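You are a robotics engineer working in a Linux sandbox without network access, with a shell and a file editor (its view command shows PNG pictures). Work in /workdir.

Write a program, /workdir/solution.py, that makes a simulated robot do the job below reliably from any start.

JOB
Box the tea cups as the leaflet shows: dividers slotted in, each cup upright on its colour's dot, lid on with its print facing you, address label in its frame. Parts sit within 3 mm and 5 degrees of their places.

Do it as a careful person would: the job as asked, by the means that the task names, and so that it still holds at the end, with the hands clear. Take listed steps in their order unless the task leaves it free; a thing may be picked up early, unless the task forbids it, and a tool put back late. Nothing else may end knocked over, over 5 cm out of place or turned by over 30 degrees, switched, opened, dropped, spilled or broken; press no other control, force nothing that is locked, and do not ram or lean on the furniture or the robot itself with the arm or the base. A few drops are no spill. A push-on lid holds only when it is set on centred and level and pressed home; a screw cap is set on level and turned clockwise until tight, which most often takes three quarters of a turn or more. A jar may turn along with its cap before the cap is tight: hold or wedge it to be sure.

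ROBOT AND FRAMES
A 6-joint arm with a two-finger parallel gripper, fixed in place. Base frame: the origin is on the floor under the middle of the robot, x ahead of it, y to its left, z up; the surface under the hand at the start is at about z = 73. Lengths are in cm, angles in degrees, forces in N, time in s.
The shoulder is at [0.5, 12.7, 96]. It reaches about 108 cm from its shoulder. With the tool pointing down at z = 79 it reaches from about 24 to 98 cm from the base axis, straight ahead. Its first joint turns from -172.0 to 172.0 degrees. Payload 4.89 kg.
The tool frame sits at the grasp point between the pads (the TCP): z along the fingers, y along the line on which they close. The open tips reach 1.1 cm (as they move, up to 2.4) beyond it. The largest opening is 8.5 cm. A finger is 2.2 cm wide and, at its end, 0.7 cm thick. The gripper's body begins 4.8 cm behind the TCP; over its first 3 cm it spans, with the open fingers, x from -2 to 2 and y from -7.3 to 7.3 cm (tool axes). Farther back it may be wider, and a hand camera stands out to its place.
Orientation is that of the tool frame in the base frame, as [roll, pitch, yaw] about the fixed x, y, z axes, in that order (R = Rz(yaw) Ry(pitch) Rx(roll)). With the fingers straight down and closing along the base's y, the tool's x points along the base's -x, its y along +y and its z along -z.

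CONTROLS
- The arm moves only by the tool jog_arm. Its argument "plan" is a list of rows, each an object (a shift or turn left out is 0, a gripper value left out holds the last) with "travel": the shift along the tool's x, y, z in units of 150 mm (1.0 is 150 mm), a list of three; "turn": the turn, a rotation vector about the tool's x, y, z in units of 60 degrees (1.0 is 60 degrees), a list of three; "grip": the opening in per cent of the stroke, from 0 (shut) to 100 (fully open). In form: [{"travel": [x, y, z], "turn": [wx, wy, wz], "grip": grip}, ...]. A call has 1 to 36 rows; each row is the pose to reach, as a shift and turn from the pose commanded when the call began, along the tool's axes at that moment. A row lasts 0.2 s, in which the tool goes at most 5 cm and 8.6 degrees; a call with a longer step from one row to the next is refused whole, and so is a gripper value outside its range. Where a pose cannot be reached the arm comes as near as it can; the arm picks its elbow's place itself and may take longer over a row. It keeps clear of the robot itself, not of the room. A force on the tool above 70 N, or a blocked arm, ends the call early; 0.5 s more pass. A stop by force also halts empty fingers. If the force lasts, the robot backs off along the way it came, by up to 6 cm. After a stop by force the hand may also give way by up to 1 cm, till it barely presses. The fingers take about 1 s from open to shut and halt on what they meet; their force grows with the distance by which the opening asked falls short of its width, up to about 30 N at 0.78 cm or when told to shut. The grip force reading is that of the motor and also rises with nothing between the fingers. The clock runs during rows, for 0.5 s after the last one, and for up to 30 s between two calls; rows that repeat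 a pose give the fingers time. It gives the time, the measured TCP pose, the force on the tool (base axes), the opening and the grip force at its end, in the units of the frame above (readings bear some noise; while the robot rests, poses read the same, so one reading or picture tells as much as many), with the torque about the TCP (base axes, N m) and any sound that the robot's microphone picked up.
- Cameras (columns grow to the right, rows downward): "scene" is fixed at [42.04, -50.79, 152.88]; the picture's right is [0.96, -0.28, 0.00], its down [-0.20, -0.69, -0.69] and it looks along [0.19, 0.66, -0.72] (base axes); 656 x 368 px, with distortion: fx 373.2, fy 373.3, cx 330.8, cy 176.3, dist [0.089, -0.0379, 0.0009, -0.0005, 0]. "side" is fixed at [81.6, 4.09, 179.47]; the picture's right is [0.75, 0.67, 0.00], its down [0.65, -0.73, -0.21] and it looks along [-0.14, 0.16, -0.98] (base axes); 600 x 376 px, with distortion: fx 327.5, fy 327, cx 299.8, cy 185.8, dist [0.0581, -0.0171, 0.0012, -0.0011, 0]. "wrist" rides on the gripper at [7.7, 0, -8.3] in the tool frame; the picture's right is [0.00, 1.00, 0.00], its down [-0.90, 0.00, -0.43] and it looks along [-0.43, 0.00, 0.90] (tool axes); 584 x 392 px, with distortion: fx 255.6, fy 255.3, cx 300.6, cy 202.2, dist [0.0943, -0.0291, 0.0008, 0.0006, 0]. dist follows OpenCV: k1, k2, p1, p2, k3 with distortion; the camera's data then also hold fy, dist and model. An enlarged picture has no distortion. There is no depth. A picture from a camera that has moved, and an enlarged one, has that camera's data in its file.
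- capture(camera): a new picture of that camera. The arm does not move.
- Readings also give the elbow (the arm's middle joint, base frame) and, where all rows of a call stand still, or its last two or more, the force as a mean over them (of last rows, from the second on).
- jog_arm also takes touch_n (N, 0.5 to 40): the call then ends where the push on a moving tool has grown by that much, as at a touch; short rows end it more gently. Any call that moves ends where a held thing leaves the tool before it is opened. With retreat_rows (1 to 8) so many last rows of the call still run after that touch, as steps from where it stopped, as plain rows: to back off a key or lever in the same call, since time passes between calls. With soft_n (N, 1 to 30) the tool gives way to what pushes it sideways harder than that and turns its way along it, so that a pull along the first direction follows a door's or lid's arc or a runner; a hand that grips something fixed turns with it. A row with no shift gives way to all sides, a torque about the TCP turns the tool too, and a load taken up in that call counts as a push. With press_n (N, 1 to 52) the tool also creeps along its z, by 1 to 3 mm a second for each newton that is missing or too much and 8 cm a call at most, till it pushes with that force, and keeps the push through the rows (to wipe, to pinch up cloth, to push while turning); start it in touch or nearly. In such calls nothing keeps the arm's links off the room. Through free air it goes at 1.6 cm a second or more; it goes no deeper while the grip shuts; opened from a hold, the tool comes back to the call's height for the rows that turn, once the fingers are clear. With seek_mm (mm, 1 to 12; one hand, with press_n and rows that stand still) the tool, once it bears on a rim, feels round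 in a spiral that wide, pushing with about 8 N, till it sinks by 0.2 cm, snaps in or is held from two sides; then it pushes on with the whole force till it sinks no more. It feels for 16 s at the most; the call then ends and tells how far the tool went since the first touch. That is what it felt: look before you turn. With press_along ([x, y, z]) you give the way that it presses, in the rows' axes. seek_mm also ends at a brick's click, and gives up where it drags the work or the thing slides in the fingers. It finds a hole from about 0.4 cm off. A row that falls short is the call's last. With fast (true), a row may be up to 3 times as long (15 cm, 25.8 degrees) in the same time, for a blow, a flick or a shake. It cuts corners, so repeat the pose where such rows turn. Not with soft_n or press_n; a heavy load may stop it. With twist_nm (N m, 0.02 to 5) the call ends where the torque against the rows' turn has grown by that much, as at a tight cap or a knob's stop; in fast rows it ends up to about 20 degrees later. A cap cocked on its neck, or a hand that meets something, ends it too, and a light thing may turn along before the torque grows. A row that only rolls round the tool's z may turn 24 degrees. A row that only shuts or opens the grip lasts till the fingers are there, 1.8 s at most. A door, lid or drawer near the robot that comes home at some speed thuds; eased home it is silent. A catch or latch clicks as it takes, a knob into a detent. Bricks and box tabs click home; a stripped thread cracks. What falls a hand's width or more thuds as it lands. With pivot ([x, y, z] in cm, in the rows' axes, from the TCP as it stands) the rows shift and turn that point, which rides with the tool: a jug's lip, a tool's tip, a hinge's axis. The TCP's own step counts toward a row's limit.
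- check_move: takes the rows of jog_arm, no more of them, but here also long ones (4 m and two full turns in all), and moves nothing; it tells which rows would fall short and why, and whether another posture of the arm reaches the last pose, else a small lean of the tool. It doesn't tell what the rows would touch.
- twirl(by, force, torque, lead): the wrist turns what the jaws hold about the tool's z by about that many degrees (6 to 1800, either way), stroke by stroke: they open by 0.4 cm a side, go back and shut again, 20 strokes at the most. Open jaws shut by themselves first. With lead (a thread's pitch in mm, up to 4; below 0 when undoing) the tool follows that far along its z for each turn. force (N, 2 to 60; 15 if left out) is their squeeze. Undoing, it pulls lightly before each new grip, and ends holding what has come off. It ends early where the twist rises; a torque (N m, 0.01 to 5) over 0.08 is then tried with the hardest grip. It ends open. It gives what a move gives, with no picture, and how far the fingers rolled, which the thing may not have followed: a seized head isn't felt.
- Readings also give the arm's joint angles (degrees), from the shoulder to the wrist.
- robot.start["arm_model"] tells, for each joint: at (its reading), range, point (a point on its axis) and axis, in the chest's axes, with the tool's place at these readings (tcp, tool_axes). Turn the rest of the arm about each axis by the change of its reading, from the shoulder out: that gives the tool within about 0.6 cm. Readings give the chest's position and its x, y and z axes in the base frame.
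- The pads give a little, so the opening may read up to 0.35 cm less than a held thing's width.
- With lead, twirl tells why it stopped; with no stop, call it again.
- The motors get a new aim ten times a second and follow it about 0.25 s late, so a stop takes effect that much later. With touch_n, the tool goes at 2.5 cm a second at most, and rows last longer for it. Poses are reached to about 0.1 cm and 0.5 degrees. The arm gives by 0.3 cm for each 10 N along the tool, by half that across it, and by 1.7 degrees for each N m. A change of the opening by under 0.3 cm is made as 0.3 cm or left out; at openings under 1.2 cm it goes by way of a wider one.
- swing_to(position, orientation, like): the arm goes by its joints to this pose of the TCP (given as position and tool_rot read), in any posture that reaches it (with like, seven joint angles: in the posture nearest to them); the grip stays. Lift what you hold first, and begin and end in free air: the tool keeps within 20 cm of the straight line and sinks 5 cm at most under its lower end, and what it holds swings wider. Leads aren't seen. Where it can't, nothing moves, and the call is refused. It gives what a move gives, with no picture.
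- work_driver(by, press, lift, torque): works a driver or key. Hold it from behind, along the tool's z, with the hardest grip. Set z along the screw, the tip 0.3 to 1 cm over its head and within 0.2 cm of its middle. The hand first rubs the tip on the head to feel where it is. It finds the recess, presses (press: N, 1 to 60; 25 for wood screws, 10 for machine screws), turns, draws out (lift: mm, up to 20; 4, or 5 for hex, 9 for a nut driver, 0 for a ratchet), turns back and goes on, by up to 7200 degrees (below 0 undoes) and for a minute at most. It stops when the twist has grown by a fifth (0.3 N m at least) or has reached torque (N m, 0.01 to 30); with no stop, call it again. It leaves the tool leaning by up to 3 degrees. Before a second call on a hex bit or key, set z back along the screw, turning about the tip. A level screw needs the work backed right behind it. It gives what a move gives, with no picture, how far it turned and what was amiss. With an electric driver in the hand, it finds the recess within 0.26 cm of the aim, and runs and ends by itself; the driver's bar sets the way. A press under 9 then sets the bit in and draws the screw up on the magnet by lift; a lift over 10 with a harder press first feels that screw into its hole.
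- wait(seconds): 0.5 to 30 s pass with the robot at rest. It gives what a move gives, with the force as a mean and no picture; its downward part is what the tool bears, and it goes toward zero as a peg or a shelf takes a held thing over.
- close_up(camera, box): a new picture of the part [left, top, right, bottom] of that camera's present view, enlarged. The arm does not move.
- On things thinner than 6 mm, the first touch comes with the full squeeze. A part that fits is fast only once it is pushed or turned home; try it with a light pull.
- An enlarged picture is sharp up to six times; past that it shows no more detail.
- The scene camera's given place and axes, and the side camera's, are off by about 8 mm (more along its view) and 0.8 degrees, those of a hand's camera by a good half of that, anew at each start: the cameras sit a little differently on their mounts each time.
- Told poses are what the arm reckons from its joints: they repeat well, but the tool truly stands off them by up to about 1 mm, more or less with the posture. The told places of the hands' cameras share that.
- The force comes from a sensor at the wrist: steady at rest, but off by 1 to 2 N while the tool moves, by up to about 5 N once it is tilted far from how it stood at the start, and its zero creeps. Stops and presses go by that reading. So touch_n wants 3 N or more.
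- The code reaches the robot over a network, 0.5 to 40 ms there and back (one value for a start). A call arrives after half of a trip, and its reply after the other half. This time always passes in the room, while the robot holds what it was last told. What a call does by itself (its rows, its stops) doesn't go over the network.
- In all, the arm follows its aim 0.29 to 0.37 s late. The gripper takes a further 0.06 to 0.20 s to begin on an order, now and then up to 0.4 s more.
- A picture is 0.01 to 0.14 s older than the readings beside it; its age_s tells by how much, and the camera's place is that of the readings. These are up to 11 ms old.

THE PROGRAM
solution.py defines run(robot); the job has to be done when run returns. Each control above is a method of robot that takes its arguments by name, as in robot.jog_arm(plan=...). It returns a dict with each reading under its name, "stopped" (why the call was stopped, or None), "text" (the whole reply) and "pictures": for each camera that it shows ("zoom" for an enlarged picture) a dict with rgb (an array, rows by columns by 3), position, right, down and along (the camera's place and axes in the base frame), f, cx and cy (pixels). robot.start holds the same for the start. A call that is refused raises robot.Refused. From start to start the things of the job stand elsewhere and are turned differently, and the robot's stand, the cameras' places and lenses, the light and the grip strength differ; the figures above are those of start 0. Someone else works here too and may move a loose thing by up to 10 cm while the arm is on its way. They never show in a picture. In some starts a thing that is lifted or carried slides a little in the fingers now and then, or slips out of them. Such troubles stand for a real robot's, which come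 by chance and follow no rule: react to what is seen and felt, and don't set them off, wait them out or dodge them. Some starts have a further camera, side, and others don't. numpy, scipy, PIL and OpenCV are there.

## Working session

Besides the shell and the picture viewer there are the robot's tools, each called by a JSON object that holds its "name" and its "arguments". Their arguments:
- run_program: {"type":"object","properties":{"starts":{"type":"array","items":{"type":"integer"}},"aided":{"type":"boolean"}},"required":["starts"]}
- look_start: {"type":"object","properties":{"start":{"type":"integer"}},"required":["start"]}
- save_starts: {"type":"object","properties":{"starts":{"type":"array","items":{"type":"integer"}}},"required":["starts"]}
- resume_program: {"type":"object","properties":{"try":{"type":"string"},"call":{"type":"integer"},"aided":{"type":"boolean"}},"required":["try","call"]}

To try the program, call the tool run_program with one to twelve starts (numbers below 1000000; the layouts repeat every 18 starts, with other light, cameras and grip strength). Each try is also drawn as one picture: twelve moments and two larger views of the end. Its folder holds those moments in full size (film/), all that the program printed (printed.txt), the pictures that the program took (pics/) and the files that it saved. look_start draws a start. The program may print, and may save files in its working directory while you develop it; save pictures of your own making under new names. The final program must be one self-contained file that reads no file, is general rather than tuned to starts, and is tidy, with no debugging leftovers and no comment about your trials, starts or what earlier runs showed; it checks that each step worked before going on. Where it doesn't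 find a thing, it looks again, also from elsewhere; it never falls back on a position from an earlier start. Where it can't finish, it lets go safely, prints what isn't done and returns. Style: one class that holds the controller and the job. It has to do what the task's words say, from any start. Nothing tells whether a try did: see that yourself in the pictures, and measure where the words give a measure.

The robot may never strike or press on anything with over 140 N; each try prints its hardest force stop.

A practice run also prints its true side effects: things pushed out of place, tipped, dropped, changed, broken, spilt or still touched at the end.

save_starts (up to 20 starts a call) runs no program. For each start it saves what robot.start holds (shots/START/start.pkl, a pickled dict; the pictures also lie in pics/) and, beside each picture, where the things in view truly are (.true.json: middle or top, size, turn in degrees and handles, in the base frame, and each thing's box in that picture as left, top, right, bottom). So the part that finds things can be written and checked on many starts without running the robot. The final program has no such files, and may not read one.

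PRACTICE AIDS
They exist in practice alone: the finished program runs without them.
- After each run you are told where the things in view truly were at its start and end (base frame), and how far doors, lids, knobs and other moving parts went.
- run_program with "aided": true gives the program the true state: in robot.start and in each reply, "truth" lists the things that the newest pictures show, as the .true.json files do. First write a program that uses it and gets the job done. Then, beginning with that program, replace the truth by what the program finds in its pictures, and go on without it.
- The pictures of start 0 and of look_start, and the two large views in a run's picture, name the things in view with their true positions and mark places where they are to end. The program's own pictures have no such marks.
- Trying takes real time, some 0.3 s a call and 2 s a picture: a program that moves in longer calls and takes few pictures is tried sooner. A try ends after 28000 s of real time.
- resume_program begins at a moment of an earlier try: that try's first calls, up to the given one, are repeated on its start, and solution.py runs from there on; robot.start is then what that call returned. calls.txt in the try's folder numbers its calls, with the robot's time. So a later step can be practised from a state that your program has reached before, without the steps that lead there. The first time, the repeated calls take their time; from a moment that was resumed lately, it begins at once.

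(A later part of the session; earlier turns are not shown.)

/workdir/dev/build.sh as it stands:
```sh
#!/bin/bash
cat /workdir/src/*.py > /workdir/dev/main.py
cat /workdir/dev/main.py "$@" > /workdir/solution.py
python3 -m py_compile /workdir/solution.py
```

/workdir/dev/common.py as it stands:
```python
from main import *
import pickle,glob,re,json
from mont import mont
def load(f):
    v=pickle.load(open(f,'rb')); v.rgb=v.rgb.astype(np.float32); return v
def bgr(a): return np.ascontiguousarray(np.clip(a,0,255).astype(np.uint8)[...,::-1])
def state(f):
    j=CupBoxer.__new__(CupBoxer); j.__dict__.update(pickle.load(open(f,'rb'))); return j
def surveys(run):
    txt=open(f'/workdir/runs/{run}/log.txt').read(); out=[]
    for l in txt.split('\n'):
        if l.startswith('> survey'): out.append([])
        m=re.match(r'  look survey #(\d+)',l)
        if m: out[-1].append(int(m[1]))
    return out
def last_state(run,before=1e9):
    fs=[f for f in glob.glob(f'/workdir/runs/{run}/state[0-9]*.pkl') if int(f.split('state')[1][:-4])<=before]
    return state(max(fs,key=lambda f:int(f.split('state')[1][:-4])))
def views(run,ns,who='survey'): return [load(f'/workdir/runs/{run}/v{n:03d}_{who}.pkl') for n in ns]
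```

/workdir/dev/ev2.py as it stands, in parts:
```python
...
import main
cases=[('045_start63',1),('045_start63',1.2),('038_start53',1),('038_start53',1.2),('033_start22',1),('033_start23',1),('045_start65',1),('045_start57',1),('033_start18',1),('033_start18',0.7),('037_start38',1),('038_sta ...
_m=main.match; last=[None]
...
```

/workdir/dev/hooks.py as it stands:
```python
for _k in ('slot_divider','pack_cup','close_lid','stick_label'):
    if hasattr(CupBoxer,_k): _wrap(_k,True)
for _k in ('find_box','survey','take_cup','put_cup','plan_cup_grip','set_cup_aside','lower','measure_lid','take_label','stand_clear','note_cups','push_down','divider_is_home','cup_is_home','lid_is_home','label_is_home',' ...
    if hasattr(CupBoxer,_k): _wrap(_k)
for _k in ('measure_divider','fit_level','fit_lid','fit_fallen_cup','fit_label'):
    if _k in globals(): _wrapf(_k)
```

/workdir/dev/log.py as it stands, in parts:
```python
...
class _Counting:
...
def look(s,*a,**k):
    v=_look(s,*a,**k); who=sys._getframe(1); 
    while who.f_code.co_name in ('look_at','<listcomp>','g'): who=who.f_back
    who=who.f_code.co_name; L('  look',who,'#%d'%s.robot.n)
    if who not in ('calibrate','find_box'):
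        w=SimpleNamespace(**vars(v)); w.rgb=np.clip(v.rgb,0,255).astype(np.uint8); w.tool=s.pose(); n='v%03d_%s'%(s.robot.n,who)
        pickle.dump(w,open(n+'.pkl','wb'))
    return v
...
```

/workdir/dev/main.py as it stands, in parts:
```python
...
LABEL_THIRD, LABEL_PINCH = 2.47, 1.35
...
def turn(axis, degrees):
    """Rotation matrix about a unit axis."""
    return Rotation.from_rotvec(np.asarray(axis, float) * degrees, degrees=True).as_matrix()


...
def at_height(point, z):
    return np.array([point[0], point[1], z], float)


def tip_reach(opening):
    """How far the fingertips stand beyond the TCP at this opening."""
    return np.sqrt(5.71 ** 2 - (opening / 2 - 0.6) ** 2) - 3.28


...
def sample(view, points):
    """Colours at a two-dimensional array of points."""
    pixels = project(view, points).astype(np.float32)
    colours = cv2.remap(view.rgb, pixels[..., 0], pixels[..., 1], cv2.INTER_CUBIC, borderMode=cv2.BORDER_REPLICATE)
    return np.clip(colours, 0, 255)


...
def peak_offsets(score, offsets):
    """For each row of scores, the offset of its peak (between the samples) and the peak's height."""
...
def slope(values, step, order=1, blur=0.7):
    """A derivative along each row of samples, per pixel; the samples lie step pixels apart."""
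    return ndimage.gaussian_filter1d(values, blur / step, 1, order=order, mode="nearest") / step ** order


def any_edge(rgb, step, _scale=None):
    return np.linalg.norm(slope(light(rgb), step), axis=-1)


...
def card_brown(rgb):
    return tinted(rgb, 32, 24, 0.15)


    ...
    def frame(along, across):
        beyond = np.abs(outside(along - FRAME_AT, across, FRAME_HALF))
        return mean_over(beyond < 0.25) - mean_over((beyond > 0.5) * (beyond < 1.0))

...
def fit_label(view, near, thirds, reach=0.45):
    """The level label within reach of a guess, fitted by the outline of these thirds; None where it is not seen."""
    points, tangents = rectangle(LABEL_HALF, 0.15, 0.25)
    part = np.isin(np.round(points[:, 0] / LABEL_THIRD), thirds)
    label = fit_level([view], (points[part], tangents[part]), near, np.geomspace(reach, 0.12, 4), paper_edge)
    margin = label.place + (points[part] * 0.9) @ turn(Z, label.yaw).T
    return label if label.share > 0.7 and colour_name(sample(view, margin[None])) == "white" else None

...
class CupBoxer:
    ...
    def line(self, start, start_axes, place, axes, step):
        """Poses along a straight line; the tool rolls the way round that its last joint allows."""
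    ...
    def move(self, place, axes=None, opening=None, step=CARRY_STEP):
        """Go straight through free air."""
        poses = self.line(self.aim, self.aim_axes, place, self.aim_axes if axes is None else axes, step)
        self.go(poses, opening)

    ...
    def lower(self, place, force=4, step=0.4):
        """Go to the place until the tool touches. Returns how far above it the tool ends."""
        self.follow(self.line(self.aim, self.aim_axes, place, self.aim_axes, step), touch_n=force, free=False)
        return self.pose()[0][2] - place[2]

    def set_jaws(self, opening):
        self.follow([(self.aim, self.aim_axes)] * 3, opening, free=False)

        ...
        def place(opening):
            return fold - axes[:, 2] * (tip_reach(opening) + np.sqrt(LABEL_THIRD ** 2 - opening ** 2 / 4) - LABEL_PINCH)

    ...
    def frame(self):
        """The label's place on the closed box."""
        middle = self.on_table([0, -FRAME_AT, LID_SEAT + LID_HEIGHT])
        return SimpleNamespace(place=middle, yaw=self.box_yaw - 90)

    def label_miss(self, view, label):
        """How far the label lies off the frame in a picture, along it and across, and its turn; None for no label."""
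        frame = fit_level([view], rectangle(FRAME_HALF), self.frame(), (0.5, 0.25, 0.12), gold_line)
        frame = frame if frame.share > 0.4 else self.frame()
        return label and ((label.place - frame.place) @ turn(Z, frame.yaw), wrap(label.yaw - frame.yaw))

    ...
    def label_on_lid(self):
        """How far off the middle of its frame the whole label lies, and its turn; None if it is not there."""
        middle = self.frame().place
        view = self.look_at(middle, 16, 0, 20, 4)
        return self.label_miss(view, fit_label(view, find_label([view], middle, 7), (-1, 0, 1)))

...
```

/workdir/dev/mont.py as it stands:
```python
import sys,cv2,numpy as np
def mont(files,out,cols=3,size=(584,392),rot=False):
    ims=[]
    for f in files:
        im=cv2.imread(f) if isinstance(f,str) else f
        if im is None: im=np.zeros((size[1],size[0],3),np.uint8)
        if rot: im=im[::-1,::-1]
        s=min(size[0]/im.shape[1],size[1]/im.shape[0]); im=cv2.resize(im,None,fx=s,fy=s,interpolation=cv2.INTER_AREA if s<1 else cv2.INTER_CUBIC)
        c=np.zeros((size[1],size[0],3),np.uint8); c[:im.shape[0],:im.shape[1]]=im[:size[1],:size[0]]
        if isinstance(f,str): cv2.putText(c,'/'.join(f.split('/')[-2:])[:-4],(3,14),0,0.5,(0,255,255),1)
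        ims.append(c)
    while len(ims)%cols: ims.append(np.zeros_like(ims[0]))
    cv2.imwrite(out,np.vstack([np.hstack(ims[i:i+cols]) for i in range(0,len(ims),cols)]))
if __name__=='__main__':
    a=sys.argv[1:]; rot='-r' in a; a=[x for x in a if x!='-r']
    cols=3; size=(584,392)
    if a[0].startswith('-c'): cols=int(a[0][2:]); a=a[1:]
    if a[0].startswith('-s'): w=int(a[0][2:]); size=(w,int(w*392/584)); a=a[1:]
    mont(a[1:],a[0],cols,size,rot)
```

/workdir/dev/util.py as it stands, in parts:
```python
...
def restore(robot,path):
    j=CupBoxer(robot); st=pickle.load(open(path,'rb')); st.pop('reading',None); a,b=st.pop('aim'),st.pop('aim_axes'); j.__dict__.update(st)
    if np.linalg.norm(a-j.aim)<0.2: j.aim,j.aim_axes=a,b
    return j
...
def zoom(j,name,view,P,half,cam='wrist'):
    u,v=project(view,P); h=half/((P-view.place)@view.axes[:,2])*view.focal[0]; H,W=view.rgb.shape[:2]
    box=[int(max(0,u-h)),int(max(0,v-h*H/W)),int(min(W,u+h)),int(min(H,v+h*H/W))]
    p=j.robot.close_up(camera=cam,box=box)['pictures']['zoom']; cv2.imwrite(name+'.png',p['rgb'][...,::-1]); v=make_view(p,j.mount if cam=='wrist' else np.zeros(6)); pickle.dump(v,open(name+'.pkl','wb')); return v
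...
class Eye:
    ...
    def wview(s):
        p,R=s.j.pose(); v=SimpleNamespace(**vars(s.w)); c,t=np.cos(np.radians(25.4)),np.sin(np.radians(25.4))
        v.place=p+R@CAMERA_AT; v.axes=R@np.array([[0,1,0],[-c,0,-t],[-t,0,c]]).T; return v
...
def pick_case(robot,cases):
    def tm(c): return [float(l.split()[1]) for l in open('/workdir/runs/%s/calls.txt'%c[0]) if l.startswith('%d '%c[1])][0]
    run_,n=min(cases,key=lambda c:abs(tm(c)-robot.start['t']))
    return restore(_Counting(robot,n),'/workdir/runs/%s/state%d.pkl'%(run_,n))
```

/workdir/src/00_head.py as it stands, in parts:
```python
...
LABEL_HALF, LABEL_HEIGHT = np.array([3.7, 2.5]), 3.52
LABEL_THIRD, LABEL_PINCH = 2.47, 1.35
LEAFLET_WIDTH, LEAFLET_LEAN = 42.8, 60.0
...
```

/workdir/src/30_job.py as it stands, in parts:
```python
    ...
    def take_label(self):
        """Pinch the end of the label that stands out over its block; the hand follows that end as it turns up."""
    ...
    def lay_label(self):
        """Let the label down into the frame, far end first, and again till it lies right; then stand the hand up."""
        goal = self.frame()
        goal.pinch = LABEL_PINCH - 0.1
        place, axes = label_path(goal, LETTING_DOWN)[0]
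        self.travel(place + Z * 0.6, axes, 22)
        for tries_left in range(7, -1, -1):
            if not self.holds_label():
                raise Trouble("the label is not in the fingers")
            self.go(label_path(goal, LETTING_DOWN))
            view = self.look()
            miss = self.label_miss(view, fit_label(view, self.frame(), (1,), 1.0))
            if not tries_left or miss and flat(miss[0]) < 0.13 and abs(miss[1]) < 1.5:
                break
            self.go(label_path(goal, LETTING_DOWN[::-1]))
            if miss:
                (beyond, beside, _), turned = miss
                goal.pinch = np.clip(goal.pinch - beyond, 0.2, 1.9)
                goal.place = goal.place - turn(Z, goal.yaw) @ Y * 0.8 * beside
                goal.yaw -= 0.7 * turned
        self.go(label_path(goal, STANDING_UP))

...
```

```bash
cd /workdir && cat > dev/l7.py <<'EOF'
def run(robot):
    j=restore(_Counting(robot,0),'/workdir/runs/045_start54/state308.pkl')
    e=Eye(j); P=j.frame().place+[0,0.5,0.7]
    def m(tag,pic=False):
        view=j.look(); miss=j.label_miss(view, fit_label(view, j.frame(), (1,), 1.0))
        print(tag,miss and (miss[0][:2].round(2).tolist(),round(miss[1],1)),j.reading['opening'],j.reading['position'][2])
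        if pic: zoom(j,tag,e.wview(),P,6)
    m('s')
    for k,w in enumerate((0.6,0.6,0.9,1.3,1.8,2.6)):
        j.set_jaws(w); m('o%d'%k,True)
        j.set_jaws(0); m('c%d'%k)
EOF
dev/build.sh dev/log.py dev/util.py dev/l7.py
```

```text
(no output)
```

{"name": "resume_program", "arguments": {"try": "045_start54", "call": 323}}

```text
start 54: the program ran to its end; ended at 693 s after 33 calls; force stops 0; side effects: cb label is still touched; picture: runs/057_start54/film.png
truly, at the start (base frame, cm): long divider middle [55.0, 18.0, 75.5], turned -90.0 degrees; short divider middle [67.5, -12.0, 75.5], turned -90.0 degrees; short divider middle [72.0, -12.0, 75.5], turned -90.0 degrees; short divider middle [76.5, -12.0, 75.5], turned -90.0 degrees; short divider middle [81.0, -12.0, 75.5], turned -90.0 degrees; blue tea cup middle [61.6, 8.8, 76.1], turned 17.0 degrees; green tea cup middle [62.6, 32.5, 76.1], turned -168.0 degrees; yellow tea cup middle [60.2, 24.6, 76.1], turned 45.0 degrees; red tea cup middle [54.4, 36.4, 76.1], turned -79.0 degrees; white tea cup middle [67.7, 50.1, 76.1], turned 64.0 degrees; yellow tea cup middle [71.0, 30.6, 76.1], turned 104.0 degrees; red tea cup middle [48.1, 27.6, 76.1], turned -131.0 degrees; white tea cup middle [88.9, 45.8, 76.1], turned -142.0 degrees; blue tea cup middle [59.2, 45.9, 76.1], turned 154.0 degrees; green tea cup middle [80.8, 34.0, 76.1], turned -167.0 degrees; gift box lid middle [55.2, -13.0, 77.8], turned -84.0 degrees
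truly, at the end (base frame, cm): gift box lid middle [72.6, 12.1, 79.0], turned -90.0 degrees; white address label middle [72.4, 2.3, 82.3], turned -90.0 degrees; gift box middle [72.5, 12.1, 75.6], turned -90.0 degrees; cup set leaflet middle [93.4, 4.8, 86.3], turned -88.0 degrees; grooved post middle [53.5, -34.0, 79.5], turned -90.0 degrees
s ([0.13, -0.12], np.float64(0.3)) 0.04 84.9
o0 ([0.12, -0.12], np.float64(0.6)) 0.52 84.85
c0 ([0.11, -0.13], np.float64(0.9)) 0.04 84.85
o1 ([0.11, -0.13], np.float64(1.0)) 0.52 84.86
c1 ([0.11, -0.13], np.float64(0.9)) 0.04 84.86
o2 ([0.11, -0.14], np.float64(0.9)) 1.0 84.87
c2 ([0.11, -0.13], np.float64(0.6)) 0.04 84.87
o3 ([0.11, -0.12], np.float64(0.6)) 1.28 84.87
c3 ([0.11, -0.12], np.float64(0.6)) 0.04 84.87
o4 ([0.11, -0.12], np.float64(0.5)) 1.8 84.88
c4 ([0.11, -0.11], np.float64(0.5)) 0.04 84.88
o5 ([0.12, -0.11], np.float64(0.3)) 2.6 84.88
c5 ([0.12, -0.13], np.float64(0.5)) 0.04 84.88
```

```bash
cd /workdir && python3 dev/mont.py -c4 -s420 v/m.png runs/057_start54/o{0,3,4,5}.png
```

```text
(no output)
```

View /workdir/v/m.png

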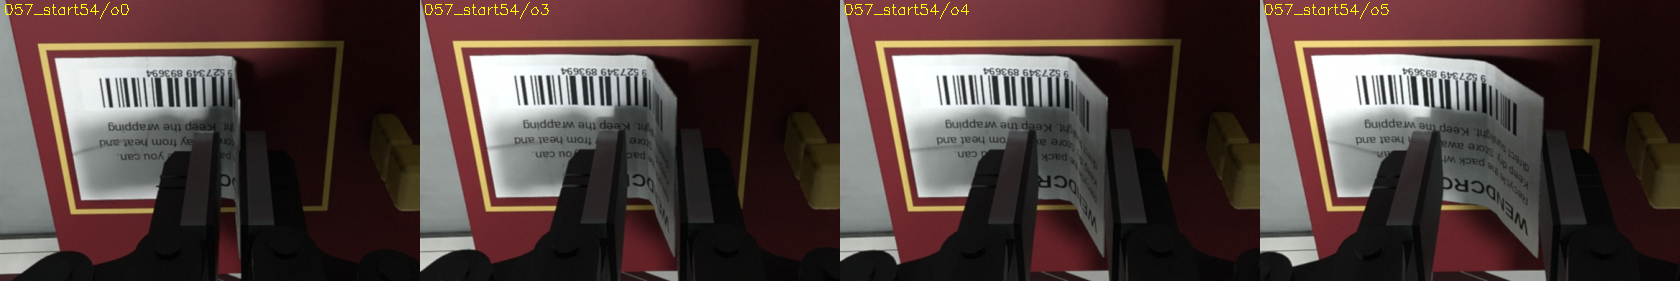

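```bash
cd /workdir && cat > dev/l7.py <<'EOF'
def run(robot):
    j=restore(_Counting(robot,0),'/workdir/runs/045_start54/state308.pkl')
    e=Eye(j); P=j.frame().place+[0,0.5,0.7]
    def m(tag,pic=False):
        view=j.look(); miss=j.label_miss(view, fit_label(view, j.frame(), (1,), 1.0))
        print(tag,miss and (miss[0][:2].round(2).tolist(),round(miss[1],1)),j.reading['opening'],j.reading['position'][2])
        if pic: zoom(j,tag+'w',e.wview(),P,6); zoom(j,tag+'s',e.sv,P,7,'scene')
    pinch=1.25; top=j.frame().place[2]
    widest=2*np.sqrt(LABEL_THIRD**2-(pinch+0.3)**2)
    for k,w in enumerate(widest*np.array([0.4,0.7,0.85,1.0])):
        j.move(at_height(j.aim,top+tip_reach(w)+np.sqrt(LABEL_THIRD**2-w*w/4)-pinch+0.15),opening=w); m('a%d'%k,k==3)
    j.lower(j.aim-Z*1.5,8,0.2); m('b',True)
    j.move(j.aim+Z*0.3,step=0.15); m('c',True)
    j.move(j.aim+j.box_axes@[0,1.2,0],step=0.15); m('d',True)
    j.move(j.aim+Z*2,step=0.3); m('e',True)
    j.move(j.aim+Z*4); print(j.label_on_lid())
EOF
dev/build.sh dev/log.py dev/util.py dev/l7.py
```

```text
(no output)
```

{"name": "resume_program", "arguments": {"try": "045_start54", "call": 323}}

```text
start 54: the program ran to its end; ended at 691 s after 31 calls; force stops 0; side effects: none; picture: runs/058_start54/film.png
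truly, at the start (base frame, cm): long divider middle [55.0, 18.0, 75.5], turned -90.0 degrees; short divider middle [67.5, -12.0, 75.5], turned -90.0 degrees; short divider middle [72.0, -12.0, 75.5], turned -90.0 degrees; short divider middle [76.5, -12.0, 75.5], turned -90.0 degrees; short divider middle [81.0, -12.0, 75.5], turned -90.0 degrees; blue tea cup middle [61.6, 8.8, 76.1], turned 17.0 degrees; green tea cup middle [62.6, 32.5, 76.1], turned -168.0 degrees; yellow tea cup middle [60.2, 24.6, 76.1], turned 45.0 degrees; red tea cup middle [54.4, 36.4, 76.1], turned -79.0 degrees; white tea cup middle [67.7, 50.1, 76.1], turned 64.0 degrees; yellow tea cup middle [71.0, 30.6, 76.1], turned 104.0 degrees; red tea cup middle [48.1, 27.6, 76.1], turned -131.0 degrees; white tea cup middle [88.9, 45.8, 76.1], turned -142.0 degrees; blue tea cup middle [59.2, 45.9, 76.1], turned 154.0 degrees; green tea cup middle [80.8, 34.0, 76.1], turned -167.0 degrees; gift box lid middle [55.2, -13.0, 77.8], turned -84.0 degrees
truly, at the end (base frame, cm): gift box lid middle [72.6, 12.2, 79.0], turned -90.0 degrees; white address label middle [72.5, 3.3, 81.0], turned -90.0 degrees; gift box middle [72.5, 12.1, 75.6], turned -90.0 degrees; cup set leaflet middle [93.4, 4.8, 86.3], turned -88.0 degrees; grooved post middle [53.5, -34.0, 79.5], turned -90.0 degrees
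a0 ([0.13, -0.11], np.float64(0.2)) 1.6 84.69
a1 ([0.14, -0.1], np.float64(0.0)) 2.68 84.33
a2 ([0.13, -0.11], np.float64(0.4)) 3.28 84.11
a3 ([0.13, -0.11], np.float64(0.3)) 3.92 83.7
b ([0.17, -0.1], np.float64(0.2)) 3.88 83.27
c ([0.47, -0.14], np.float64(0.7)) 3.92 83.51
d ([0.48, -0.13], np.float64(0.5)) 3.84 83.63
e ([0.48, -0.13], np.float64(0.4)) 3.92 85.52
(array([ 0.46303284, -0.09753419,  0.        ]), np.float64(0.0933843133523169))
```

```bash
cd /workdir && r=$(ls -d runs/*_start54 | tail -1); python3 dev/mont.py -c5 -s380 v/m.png $r/{a3,b,c,d,e}w.png $r/{a3,b,c,d,e}s.png
```

```text
(no output)
```

View /workdir/v/m.png

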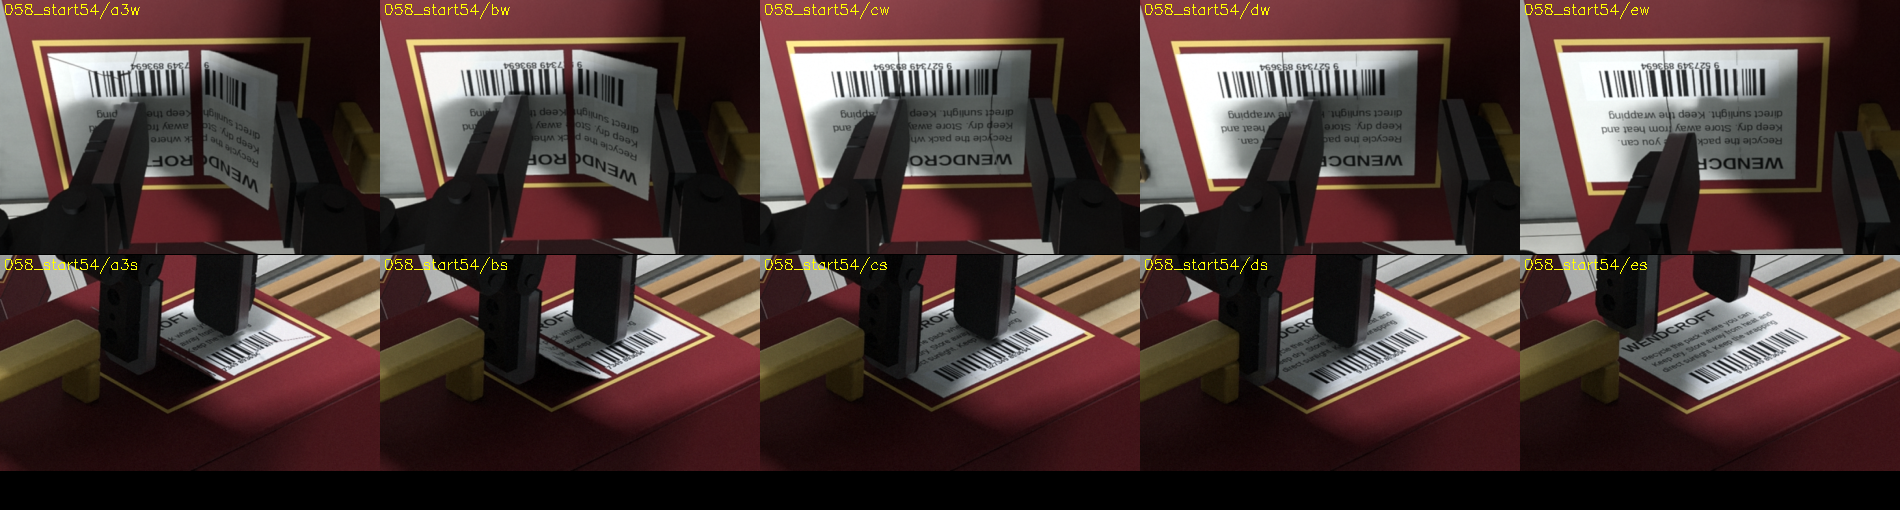

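```bash
cd /workdir && sed -i 's/LABEL_THIRD, LABEL_PINCH = 2.47, 1.35/LABEL_THIRD, LABEL_PINCH = 2.47, 2.15/' src/00_head.py && sed -i 's/np.clip(goal.pinch - beyond, 0.2, 1.9)/np.clip(goal.pinch - beyond, 0.2, LABEL_THIRD - 0.1)/' src/30_job.py && cat > dev/l6.py <<'EOF'
def run(robot):
    j=pick_case(robot,[('045_start54',308)])
    e=Eye(j)
    def m(tag,pic=True):
        view=j.look(); miss=j.label_miss(view, fit_label(view, j.frame(), (1,), 1.0))
        print(tag,miss and (miss[0][:2].round(2).tolist(),round(miss[1],1)),j.reading['opening'],j.reading['position'][2])
        if pic: zoom(j,tag+'w',e.wview(),P,6); zoom(j,tag+'s',e.sv,P,7,'scene')
    j.take_label(); P=j.aim+j.aim_axes[:,2]*3; m('t')
    j.lay_label()
    P=j.frame().place+[0,0.5,0.7]
    m('a')
    j.set_jaws(0.6); m('b')
    j.lower(j.aim - Z * 1.7, 8, 0.2); m('d')
    j.move(j.aim + j.box_axes @ [0, 0.8, 3.2], step=0.15); m('e')
    j.move(j.aim+Z*4); print(j.label_on_lid())
EOF
dev/build.sh dev/log.py dev/util.py dev/l6.py
```

```text
(no output)
```

{"name": "resume_program", "arguments": {"try": "045_start54", "call": 308}}

```text
start 54: the program ran to its end; ended at 690 s after 38 calls; force stops 0; side effects: none; picture: runs/059_start54/film.png
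truly, at the start (base frame, cm): long divider middle [55.0, 18.0, 75.5], turned -90.0 degrees; short divider middle [67.5, -12.0, 75.5], turned -90.0 degrees; short divider middle [72.0, -12.0, 75.5], turned -90.0 degrees; short divider middle [76.5, -12.0, 75.5], turned -90.0 degrees; short divider middle [81.0, -12.0, 75.5], turned -90.0 degrees; blue tea cup middle [61.6, 8.8, 76.1], turned 17.0 degrees; green tea cup middle [62.6, 32.5, 76.1], turned -168.0 degrees; yellow tea cup middle [60.2, 24.6, 76.1], turned 45.0 degrees; red tea cup middle [54.4, 36.4, 76.1], turned -79.0 degrees; white tea cup middle [67.7, 50.1, 76.1], turned 64.0 degrees; yellow tea cup middle [71.0, 30.6, 76.1], turned 104.0 degrees; red tea cup middle [48.1, 27.6, 76.1], turned -131.0 degrees; white tea cup middle [88.9, 45.8, 76.1], turned -142.0 degrees; blue tea cup middle [59.2, 45.9, 76.1], turned 154.0 degrees; green tea cup middle [80.8, 34.0, 76.1], turned -167.0 degrees; gift box lid middle [55.2, -13.0, 77.8], turned -84.0 degrees
truly, at the end (base frame, cm): gift box lid middle [72.6, 12.0, 79.0], turned -90.0 degrees; white address label middle [72.7, 3.6, 81.0], turned -90.0 degrees; gift box middle [72.5, 12.0, 75.6], turned -90.0 degrees; cup set leaflet middle [93.4, 4.8, 86.3], turned -88.0 degrees; grooved post middle [53.5, -34.0, 79.5], turned -90.0 degrees
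t None 0.04 83.39
a ([-0.03, 0.02], np.float64(0.5)) 0.04 84.03
b ([-0.05, 0.04], np.float64(0.5)) 0.64 84.06
d ([-0.03, 0.05], np.float64(0.2)) 0.6 83.45
e ([-0.02, 0.05], np.float64(-0.1)) 0.6 86.6
(array([-0.04454262,  0.07082131,  0.        ]), np.float64(0.206745511755571))
```

```bash
cd /workdir && r=$(ls -d runs/*_start54 | tail -1); python3 dev/mont.py -c5 -s380 v/m.png $r/{t,a,b,d,e}w.png $r/{t,a,b,d,e}s.png; grep -A14 '> measure_label' $r/log.txt | cut -c1-150; grep '< label_miss' $r/log.txt
```

```text
> measure_label #310
    #311 t 647.7 16  [80.1, -23.09, 83.03] [-179.9, -19.8, -179.8] F [1.0, -1.1, 0.4] M [0.16, 0.13, -0.06] o 8.52 0.0 
  look measure_label #312
  = fit_level {place=[75.97, -23.08, 76.46] yaw=0.01 share=1.00}
  = fit_label {place=[75.97, -23.08, 76.46] yaw=0.01 share=1.00}
< measure_label {place=[75.97, -23.08, 76.46] yaw=0.01 share=1.00}
    #313 t 653.1 22  [70.99, -23.08, 80.29] [-135.1, -0.2, -89.8] F [-2.8, 1.7, 0.2] M [-0.13, -0.3, -0.15] o 5.0 0.2 
    #314 t 654.9 6  [73.39, -23.09, 77.77] [-135.2, -0.1, -89.8] F [-2.6, 2.0, -0.6] M [-0.18, -0.35, -0.21] o 5.0 0.1 
    #315 t 656.1 2  [73.39, -23.09, 77.77] [-135.2, -0.1, -89.8] F [-2.6, 2.0, -0.7] M [-0.17, -0.37, -0.2] o 3.52 0.1 
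    #316 t 657.8 2  [73.2, -23.12, 78.02] [-135.2, -0.1, -89.8] F [-1.9, 2.6, -0.4] M [-0.23, -0.28, -0.25] o 3.0 0.1 
    #317 t 658.8 2  [73.03, -23.05, 78.18] [-135.2, -0.2, -89.8] F [-2.4, 2.0, -0.4] M [-0.15, -0.37, -0.2] o 2.4 0.0 
    #318 t 659.8 2  [72.9, -23.05, 78.3] [-135.2, -0.2, -89.8] F [-2.5, 1.9, -0.2] M [-0.12, -0.31, -0.15] o 1.6 0.1 
    #319 t 660.9 2  [72.9, -23.04, 78.39] [-135.2, -0.2, -89.8] F [-2.3, 1.4, 0.1] M [-0.09, -0.26, -0.12] o 1.6 0.1 
    #320 t 662.7 3  [72.84, -23.1, 78.38] [-135.2, -0.2, -89.8] F [-2.84, 1.66, -0.36] M [-0.11, -0.4, -0.15] o 0.04 29.2 
    #321 t 664.5 6  [72.8, -23.05, 83.39] [-135.2, -0.2, -89.8] F [-2.7, 1.9, -0.9] M [-0.16, -0.4, -0.19] o 0.04 28.0 
< label_miss [[0.01, 0.07, 0.0] 0.29]
< label_miss [[-0.03, 0.02, 0.0] 0.51]
< label_miss [[-0.05, 0.04, 0.0] 0.49]
< label_miss [[-0.03, 0.05, 0.0] 0.24]
< label_miss [[-0.02, 0.05, 0.0] -0.05]
< label_miss [[-0.04, 0.07, 0.0] 0.21]
```

View /workdir/v/m.png

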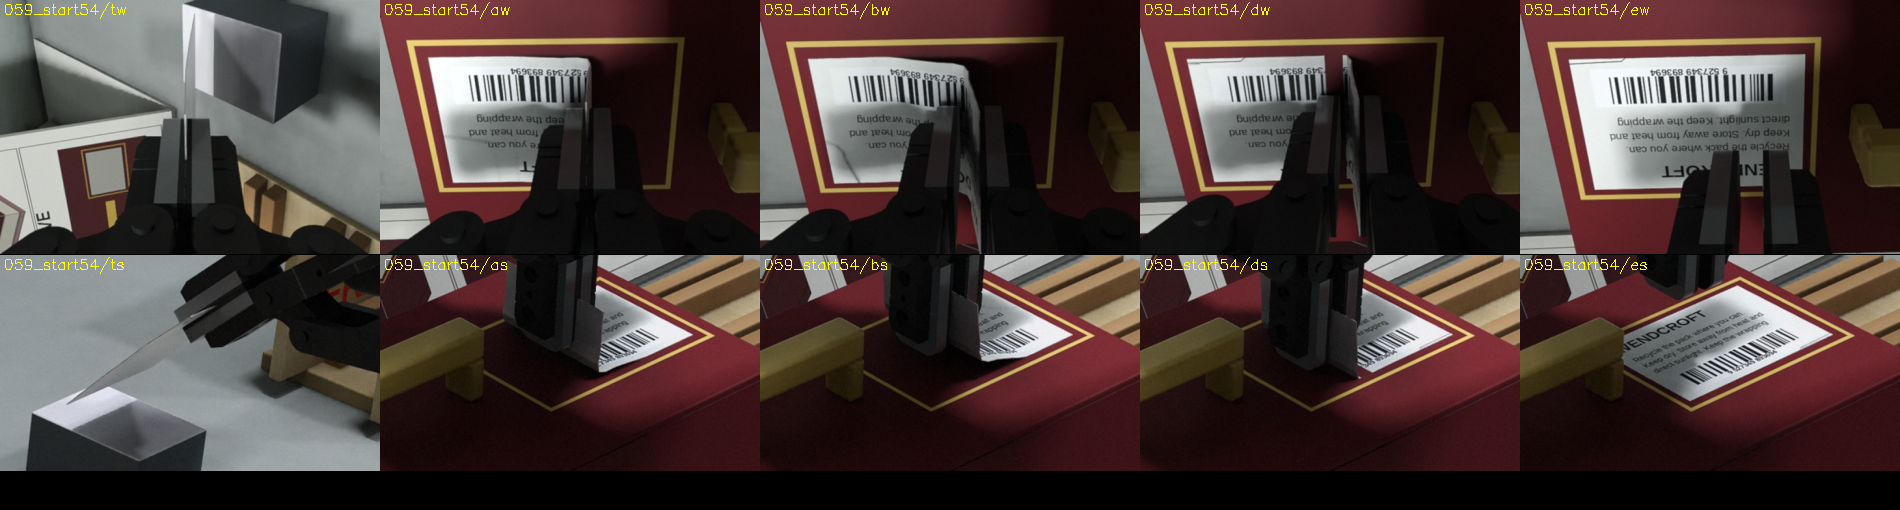

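```bash
cd /workdir && sed -i 's/LABEL_THIRD, LABEL_PINCH = 2.47, 2.15/LABEL_THIRD, LABEL_PINCH = 2.47, 2.05/' src/00_head.py; for s in 64 65 56 59; do echo == $s; grep '^< \[\|= measure_divider' runs/045_start$s/log.txt | cut -c1-140; done; for s in 59 63; do echo == $s;  grep -B9 -m1 '!! close_lid' runs/045_start$s/log.txt | grep -v '#[0-9]* t' | cut -c1-200; grep 'fit_lid' runs/045_start$s/log.txt | cut -c1-150; done
```

```text
== 64
< [82.55, 16.97, 74.22] -0.08 [-0.19  0.41 -0.32 -0.41 -0.58  0.17] [0.96 1.01 1.03] ['green', 'blue', 'white', 'red', 'yellow', 'white', 'r
  = measure_divider {place=[65.06, 22.92, 77.4] yaw=89.89 length=25.00 score=1.24 strength=0.23}
  = measure_divider {place=[91.03, -7.1, 77.4] yaw=-90.00 length=10.30 score=1.34 strength=0.07}
  = measure_divider {place=[86.52, -7.05, 77.4] yaw=-90.00 length=10.30 score=1.34 strength=0.11}
  = measure_divider {place=[82.02, -7.07, 77.4] yaw=-90.28 length=10.30 score=1.34 strength=0.43}
  = measure_divider {place=[77.57, -7.07, 77.4] yaw=-90.00 length=10.30 score=1.34 strength=0.54}
  = measure_divider {place=[77.56, -6.81, 77.4] yaw=-90.28 length=10.30 score=1.34 strength=0.45}
== 65
< [77.49, 17.05, 74.25] 0.03 [-0.14 -0.24  0.11  0.44  0.2   0.33] [0.89 1.02 1.08] ['green', 'blue', 'white', 'red', 'yellow', 'white', 're
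  = measure_divider {place=[59.96, 22.97, 77.43] yaw=90.00 length=25.00 score=1.28 strength=0.19}
  = measure_divider {place=[86.02, -6.98, 77.43] yaw=-90.00 length=10.30 score=1.39 strength=0.29}
  = measure_divider {place=[81.53, -7.22, 77.43] yaw=-89.79 length=10.30 score=1.41 strength=0.13}
  = measure_divider {place=[77.02, -6.97, 77.43] yaw=-89.79 length=10.30 score=1.39 strength=0.73}
  = measure_divider {place=[72.51, -6.98, 77.43] yaw=-89.44 length=10.30 score=1.36 strength=0.51}
== 56
< [72.46, -28.04, 74.24] 0.02 [ 0.29 -0.43  0.07 -0.46 -0.25 -0.07] [1.01 1.03 0.96] ['green', 'blue', 'white', 'red', 'yellow', 'white', 'r
  = measure_divider {place=[54.94, -22.08, 77.42] yaw=89.94 length=25.00 score=1.15 strength=0.20}
  = measure_divider {place=[67.53, -52.1, 77.42] yaw=-90.00 length=10.30 score=1.11 strength=0.23}
  = measure_divider {place=[72.06, -52.08, 77.42] yaw=-90.14 length=10.30 score=1.18 strength=0.18}
  = measure_divider {place=[71.85, -51.79, 77.42] yaw=-89.51 length=10.30 score=0.78 strength=0.13}
  = measure_divider {place=[76.5, -52.15, 77.42] yaw=-90.00 length=10.30 score=0.87 strength=0.45}
  = measure_divider {place=[80.99, -52.13, 77.42] yaw=-90.42 length=10.30 score=0.85 strength=0.08}
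== 59
< [67.5, 26.96, 74.25] 0.00 [-0.13  0.08  0.41 -0.4   0.19  0.23] [0.98 1.02 0.99] ['green', 'blue', 'white', 'red', 'yellow', 'white', 'red
  = measure_divider {place=[50.04, 32.93, 77.43] yaw=90.00 length=25.00 score=1.25 strength=0.20}
  = measure_divider {place=[67.02, 3.06, 77.43] yaw=89.86 length=10.30 score=1.44 strength=0.30}
  = measure_divider {place=[76.01, 3.06, 77.43] yaw=90.00 length=10.30 score=1.51 strength=0.27}
  = measure_divider {place=[71.54, 3.05, 77.43] yaw=90.00 length=10.30 score=1.42 strength=0.26}
  = measure_divider {place=[62.51, 3.06, 77.43] yaw=89.86 length=10.30 score=1.40 strength=0.31}
== 59
> close_lid #278
> measure_lid [48.75, 0.71, 79.85] #278
  look measure_lid #280
  look measure_lid #282
  look measure_lid #284
  = fit_lid None
!! close_lid the lid was not found
  = fit_lid None
  = fit_lid {place=[48.06, 6.98, 79.87] axes=R[0.0, -0.0, -90.0] yaw=-89.90 share=0.93}
  = fit_lid {place=[48.08, 7.0, 80.01] axes=R[0.0, -0.0, -90.0] yaw=-89.90 share=1.00}
  = fit_lid {place=[67.5, 27.02, 89.23] axes=R[-0.0, 0.0, -90.0] yaw=-89.99 share=1.00}
  = fit_lid {place=[67.52, 26.98, 81.06] axes=R[0.0, -0.0, -90.0] yaw=-90.10 share=0.93}
== 63
> cup_is_home 9 #366
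  look cup_is_home #368
> note_cups view [70.09, 26.81, 80.51] #368
< note_cups {place=[70.07, 26.93, 80.51] axis=[0.0, 0.0, 1.0] colour=blue share=1.00 score=0.84}
< cup_is_home True
> close_lid #368
!! close_lid the lid was not found
  = fit_lid {place=[56.12, -6.29, 79.91] axes=R[1.0, -0.0, -94.0] yaw=-94.24 share=1.00}
  = fit_lid {place=[56.05, -6.32, 80.15] axes=R[0.0, 1.0, -94.0] yaw=-94.17 share=0.99}
  = fit_lid {place=[72.42, 17.07, 89.14] axes=R[-0.0, -0.0, -90.0] yaw=-90.12 share=1.00}
  = fit_lid {place=[72.64, 17.05, 81.05] axes=R[1.0, -1.0, -90.0] yaw=-90.09 share=0.91}
```

```bash
cd /workdir/dev && cat > t3.py <<'EOF'
from common import *
ims=[]
for run,ks in (('045_start65',(1,2,3)),('045_start64',(1,2,4)),('045_start56',(5,4))):
    fs=sorted(glob.glob(f'/workdir/runs/{run}/v*_slot_divider.pkl'))
    ms=re.findall(r'= measure_divider \{place=(\[.*?\]) yaw=(\S+)',open(f'/workdir/runs/{run}/log.txt').read())
    for k in ks:
        v=load(fs[k]); p=np.array(eval(ms[k][0])); yaw=float(ms[k][1]); al,ac,_=turn(Z,yaw).T
        g=p+np.arange(-1.5,1.5,0.02)[:,None,None]*ac+np.arange(-7,7,0.02)[None,:,None]*al
        im=bgr(sample(v,g))
        for t in (-5.15,5.15): cv2.line(im,(int((t+7)/0.02),0),(int((t+7)/0.02),40),(255,0,255),1)
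        cv2.putText(im,run+' %d'%k,(3,14),0,0.5,(0,0,255),1); ims.append(im)
mont(ims,'/workdir/v/m.png',2,(700,152))
EOF
python3 t3.py
```

```text
(no output)
```

View /workdir/v/m.png

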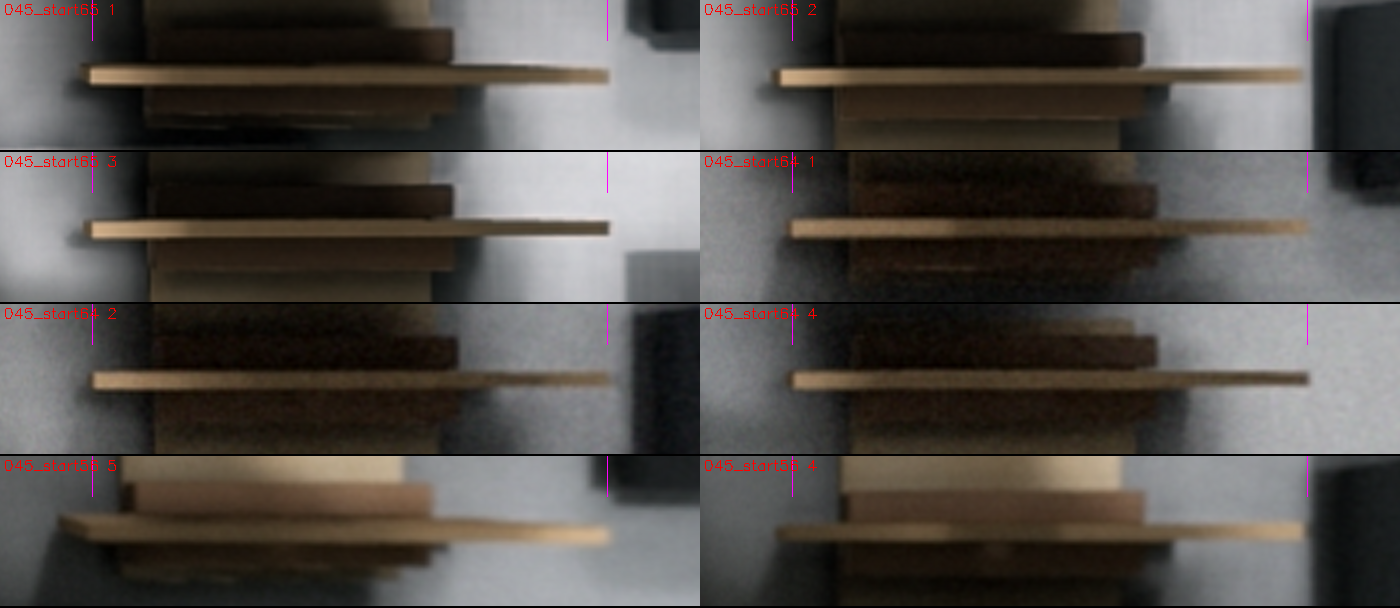

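```bash
cd /workdir/dev && cat > t4.py <<'EOF'
from common import *
runs=[r.split('/')[-1] for p in ('037','038','044','045') for r in sorted(glob.glob('/workdir/runs/%s_*'%p))]
def old(rgb,pixel):
    brown=card_brown(rgb); return any_edge(rgb,0.025/pixel)*np.maximum(np.roll(brown,8,1)-np.roll(brown,-8,1),0)
def chroma(rgb,pixel,blur=1.0):
    return -slope(rgb[...,0]-rgb[...,2],0.025/pixel,blur=blur)/np.maximum(rgb[...,0]-rgb[...,2],5).max()
def both(rgb,pixel): return np.sqrt(any_edge(rgb,0.025/pixel))*np.maximum(chroma(rgb,pixel,1.5),0)
def both2(rgb,pixel): return (any_edge(rgb,0.025/pixel)+0.05)*np.maximum(chroma(rgb,pixel,1.5),0)
def both3(rgb,pixel): return np.minimum(any_edge(rgb,0.025/pixel),0.15)*np.maximum(chroma(rgb,pixel,1.0),0)
M=dict(old=old,chroma=chroma,both=both,both2=both2,both3=both3); E={k:[] for k in M}; S={k:[] for k in M}; names=[]
for run in runs:
    fs=sorted(glob.glob(f'/workdir/runs/{run}/v*_slot_divider.pkl'))
    ms=re.findall(r'= measure_divider (None|\{place=(\[.*?\]) yaw=(\S+) length=(\S+))',open(f'/workdir/runs/{run}/log.txt').read())
    if len(ms)!=len(fs): continue
    j=last_state(run); seen=set()
    for f,m in zip(fs,ms):
        if m[0]=='None' or m[3]!='10.30': continue
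        p=np.array(eval(m[1])); key=round((p[0]-j.box[0]+5)/4.5)
        if key in seen or not 0<=key<4: continue
        seen.add(key); v=load(f); along=turn(Z,float(m[2]))@X; p[1]=j.box[1]-24
        offsets=np.arange(-60,61)*0.025; pixel=np.linalg.norm(p-v.place)/v.focal[0]
        rgb=sample(v,p+along*np.add.outer([5.15],offsets)[...,None])
        rgb3=sample(v,p+along*(5.15+offsets)[None,:,None]+np.cross(Z,along)*np.array([-.06,0,.06])[:,None,None]).mean(0,keepdims=True)
        names.append((run,key))
        for k,fn in M.items():
            (s,),(st,)=peak_offsets(fn(rgb if k=='old' else rgb3,pixel).sum(0)[None,10:-10],offsets[10:-10]); E[k].append(s); S[k].append(st)
for k in M:
    e=np.array(E[k]); print(k,len(e),'mean %.3f sd %.3f'%(e.mean(),e.std()),'strength',np.percentile(S[k],[0,5,50]).round(3),'out',[(names[i][0][-2:],names[i][1],round(float(e[i]),2)) for i in np.flatnonzero(np.abs(e-np.median(e))>0.11)])
EOF
python3 t4.py
```

```text
old 172 mean 0.028 sd 0.055 strength [0.058 0.076 0.221] out [('44', 2, 0.2), ('22', 2, 0.22), ('42', 2, 0.14), ('65', 2, 0.27)]
chroma 172 mean 0.023 sd 0.042 strength [0.135 0.194 0.237] out [('47', 0, -0.08), ('61', 1, -0.09)]
both 172 mean 0.028 sd 0.048 strength [0.042 0.056 0.091] out [('32', 2, 0.14), ('65', 2, 0.31)]
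both2 172 mean 0.030 sd 0.052 strength [0.019 0.026 0.055] out [('32', 2, 0.17), ('44', 2, 0.24), ('42', 2, 0.14), ('65', 2, 0.34)]
both3 172 mean 0.025 sd 0.048 strength [0.011 0.018 0.033] out [('61', 1, -0.09), ('65', 2, 0.27)]
```

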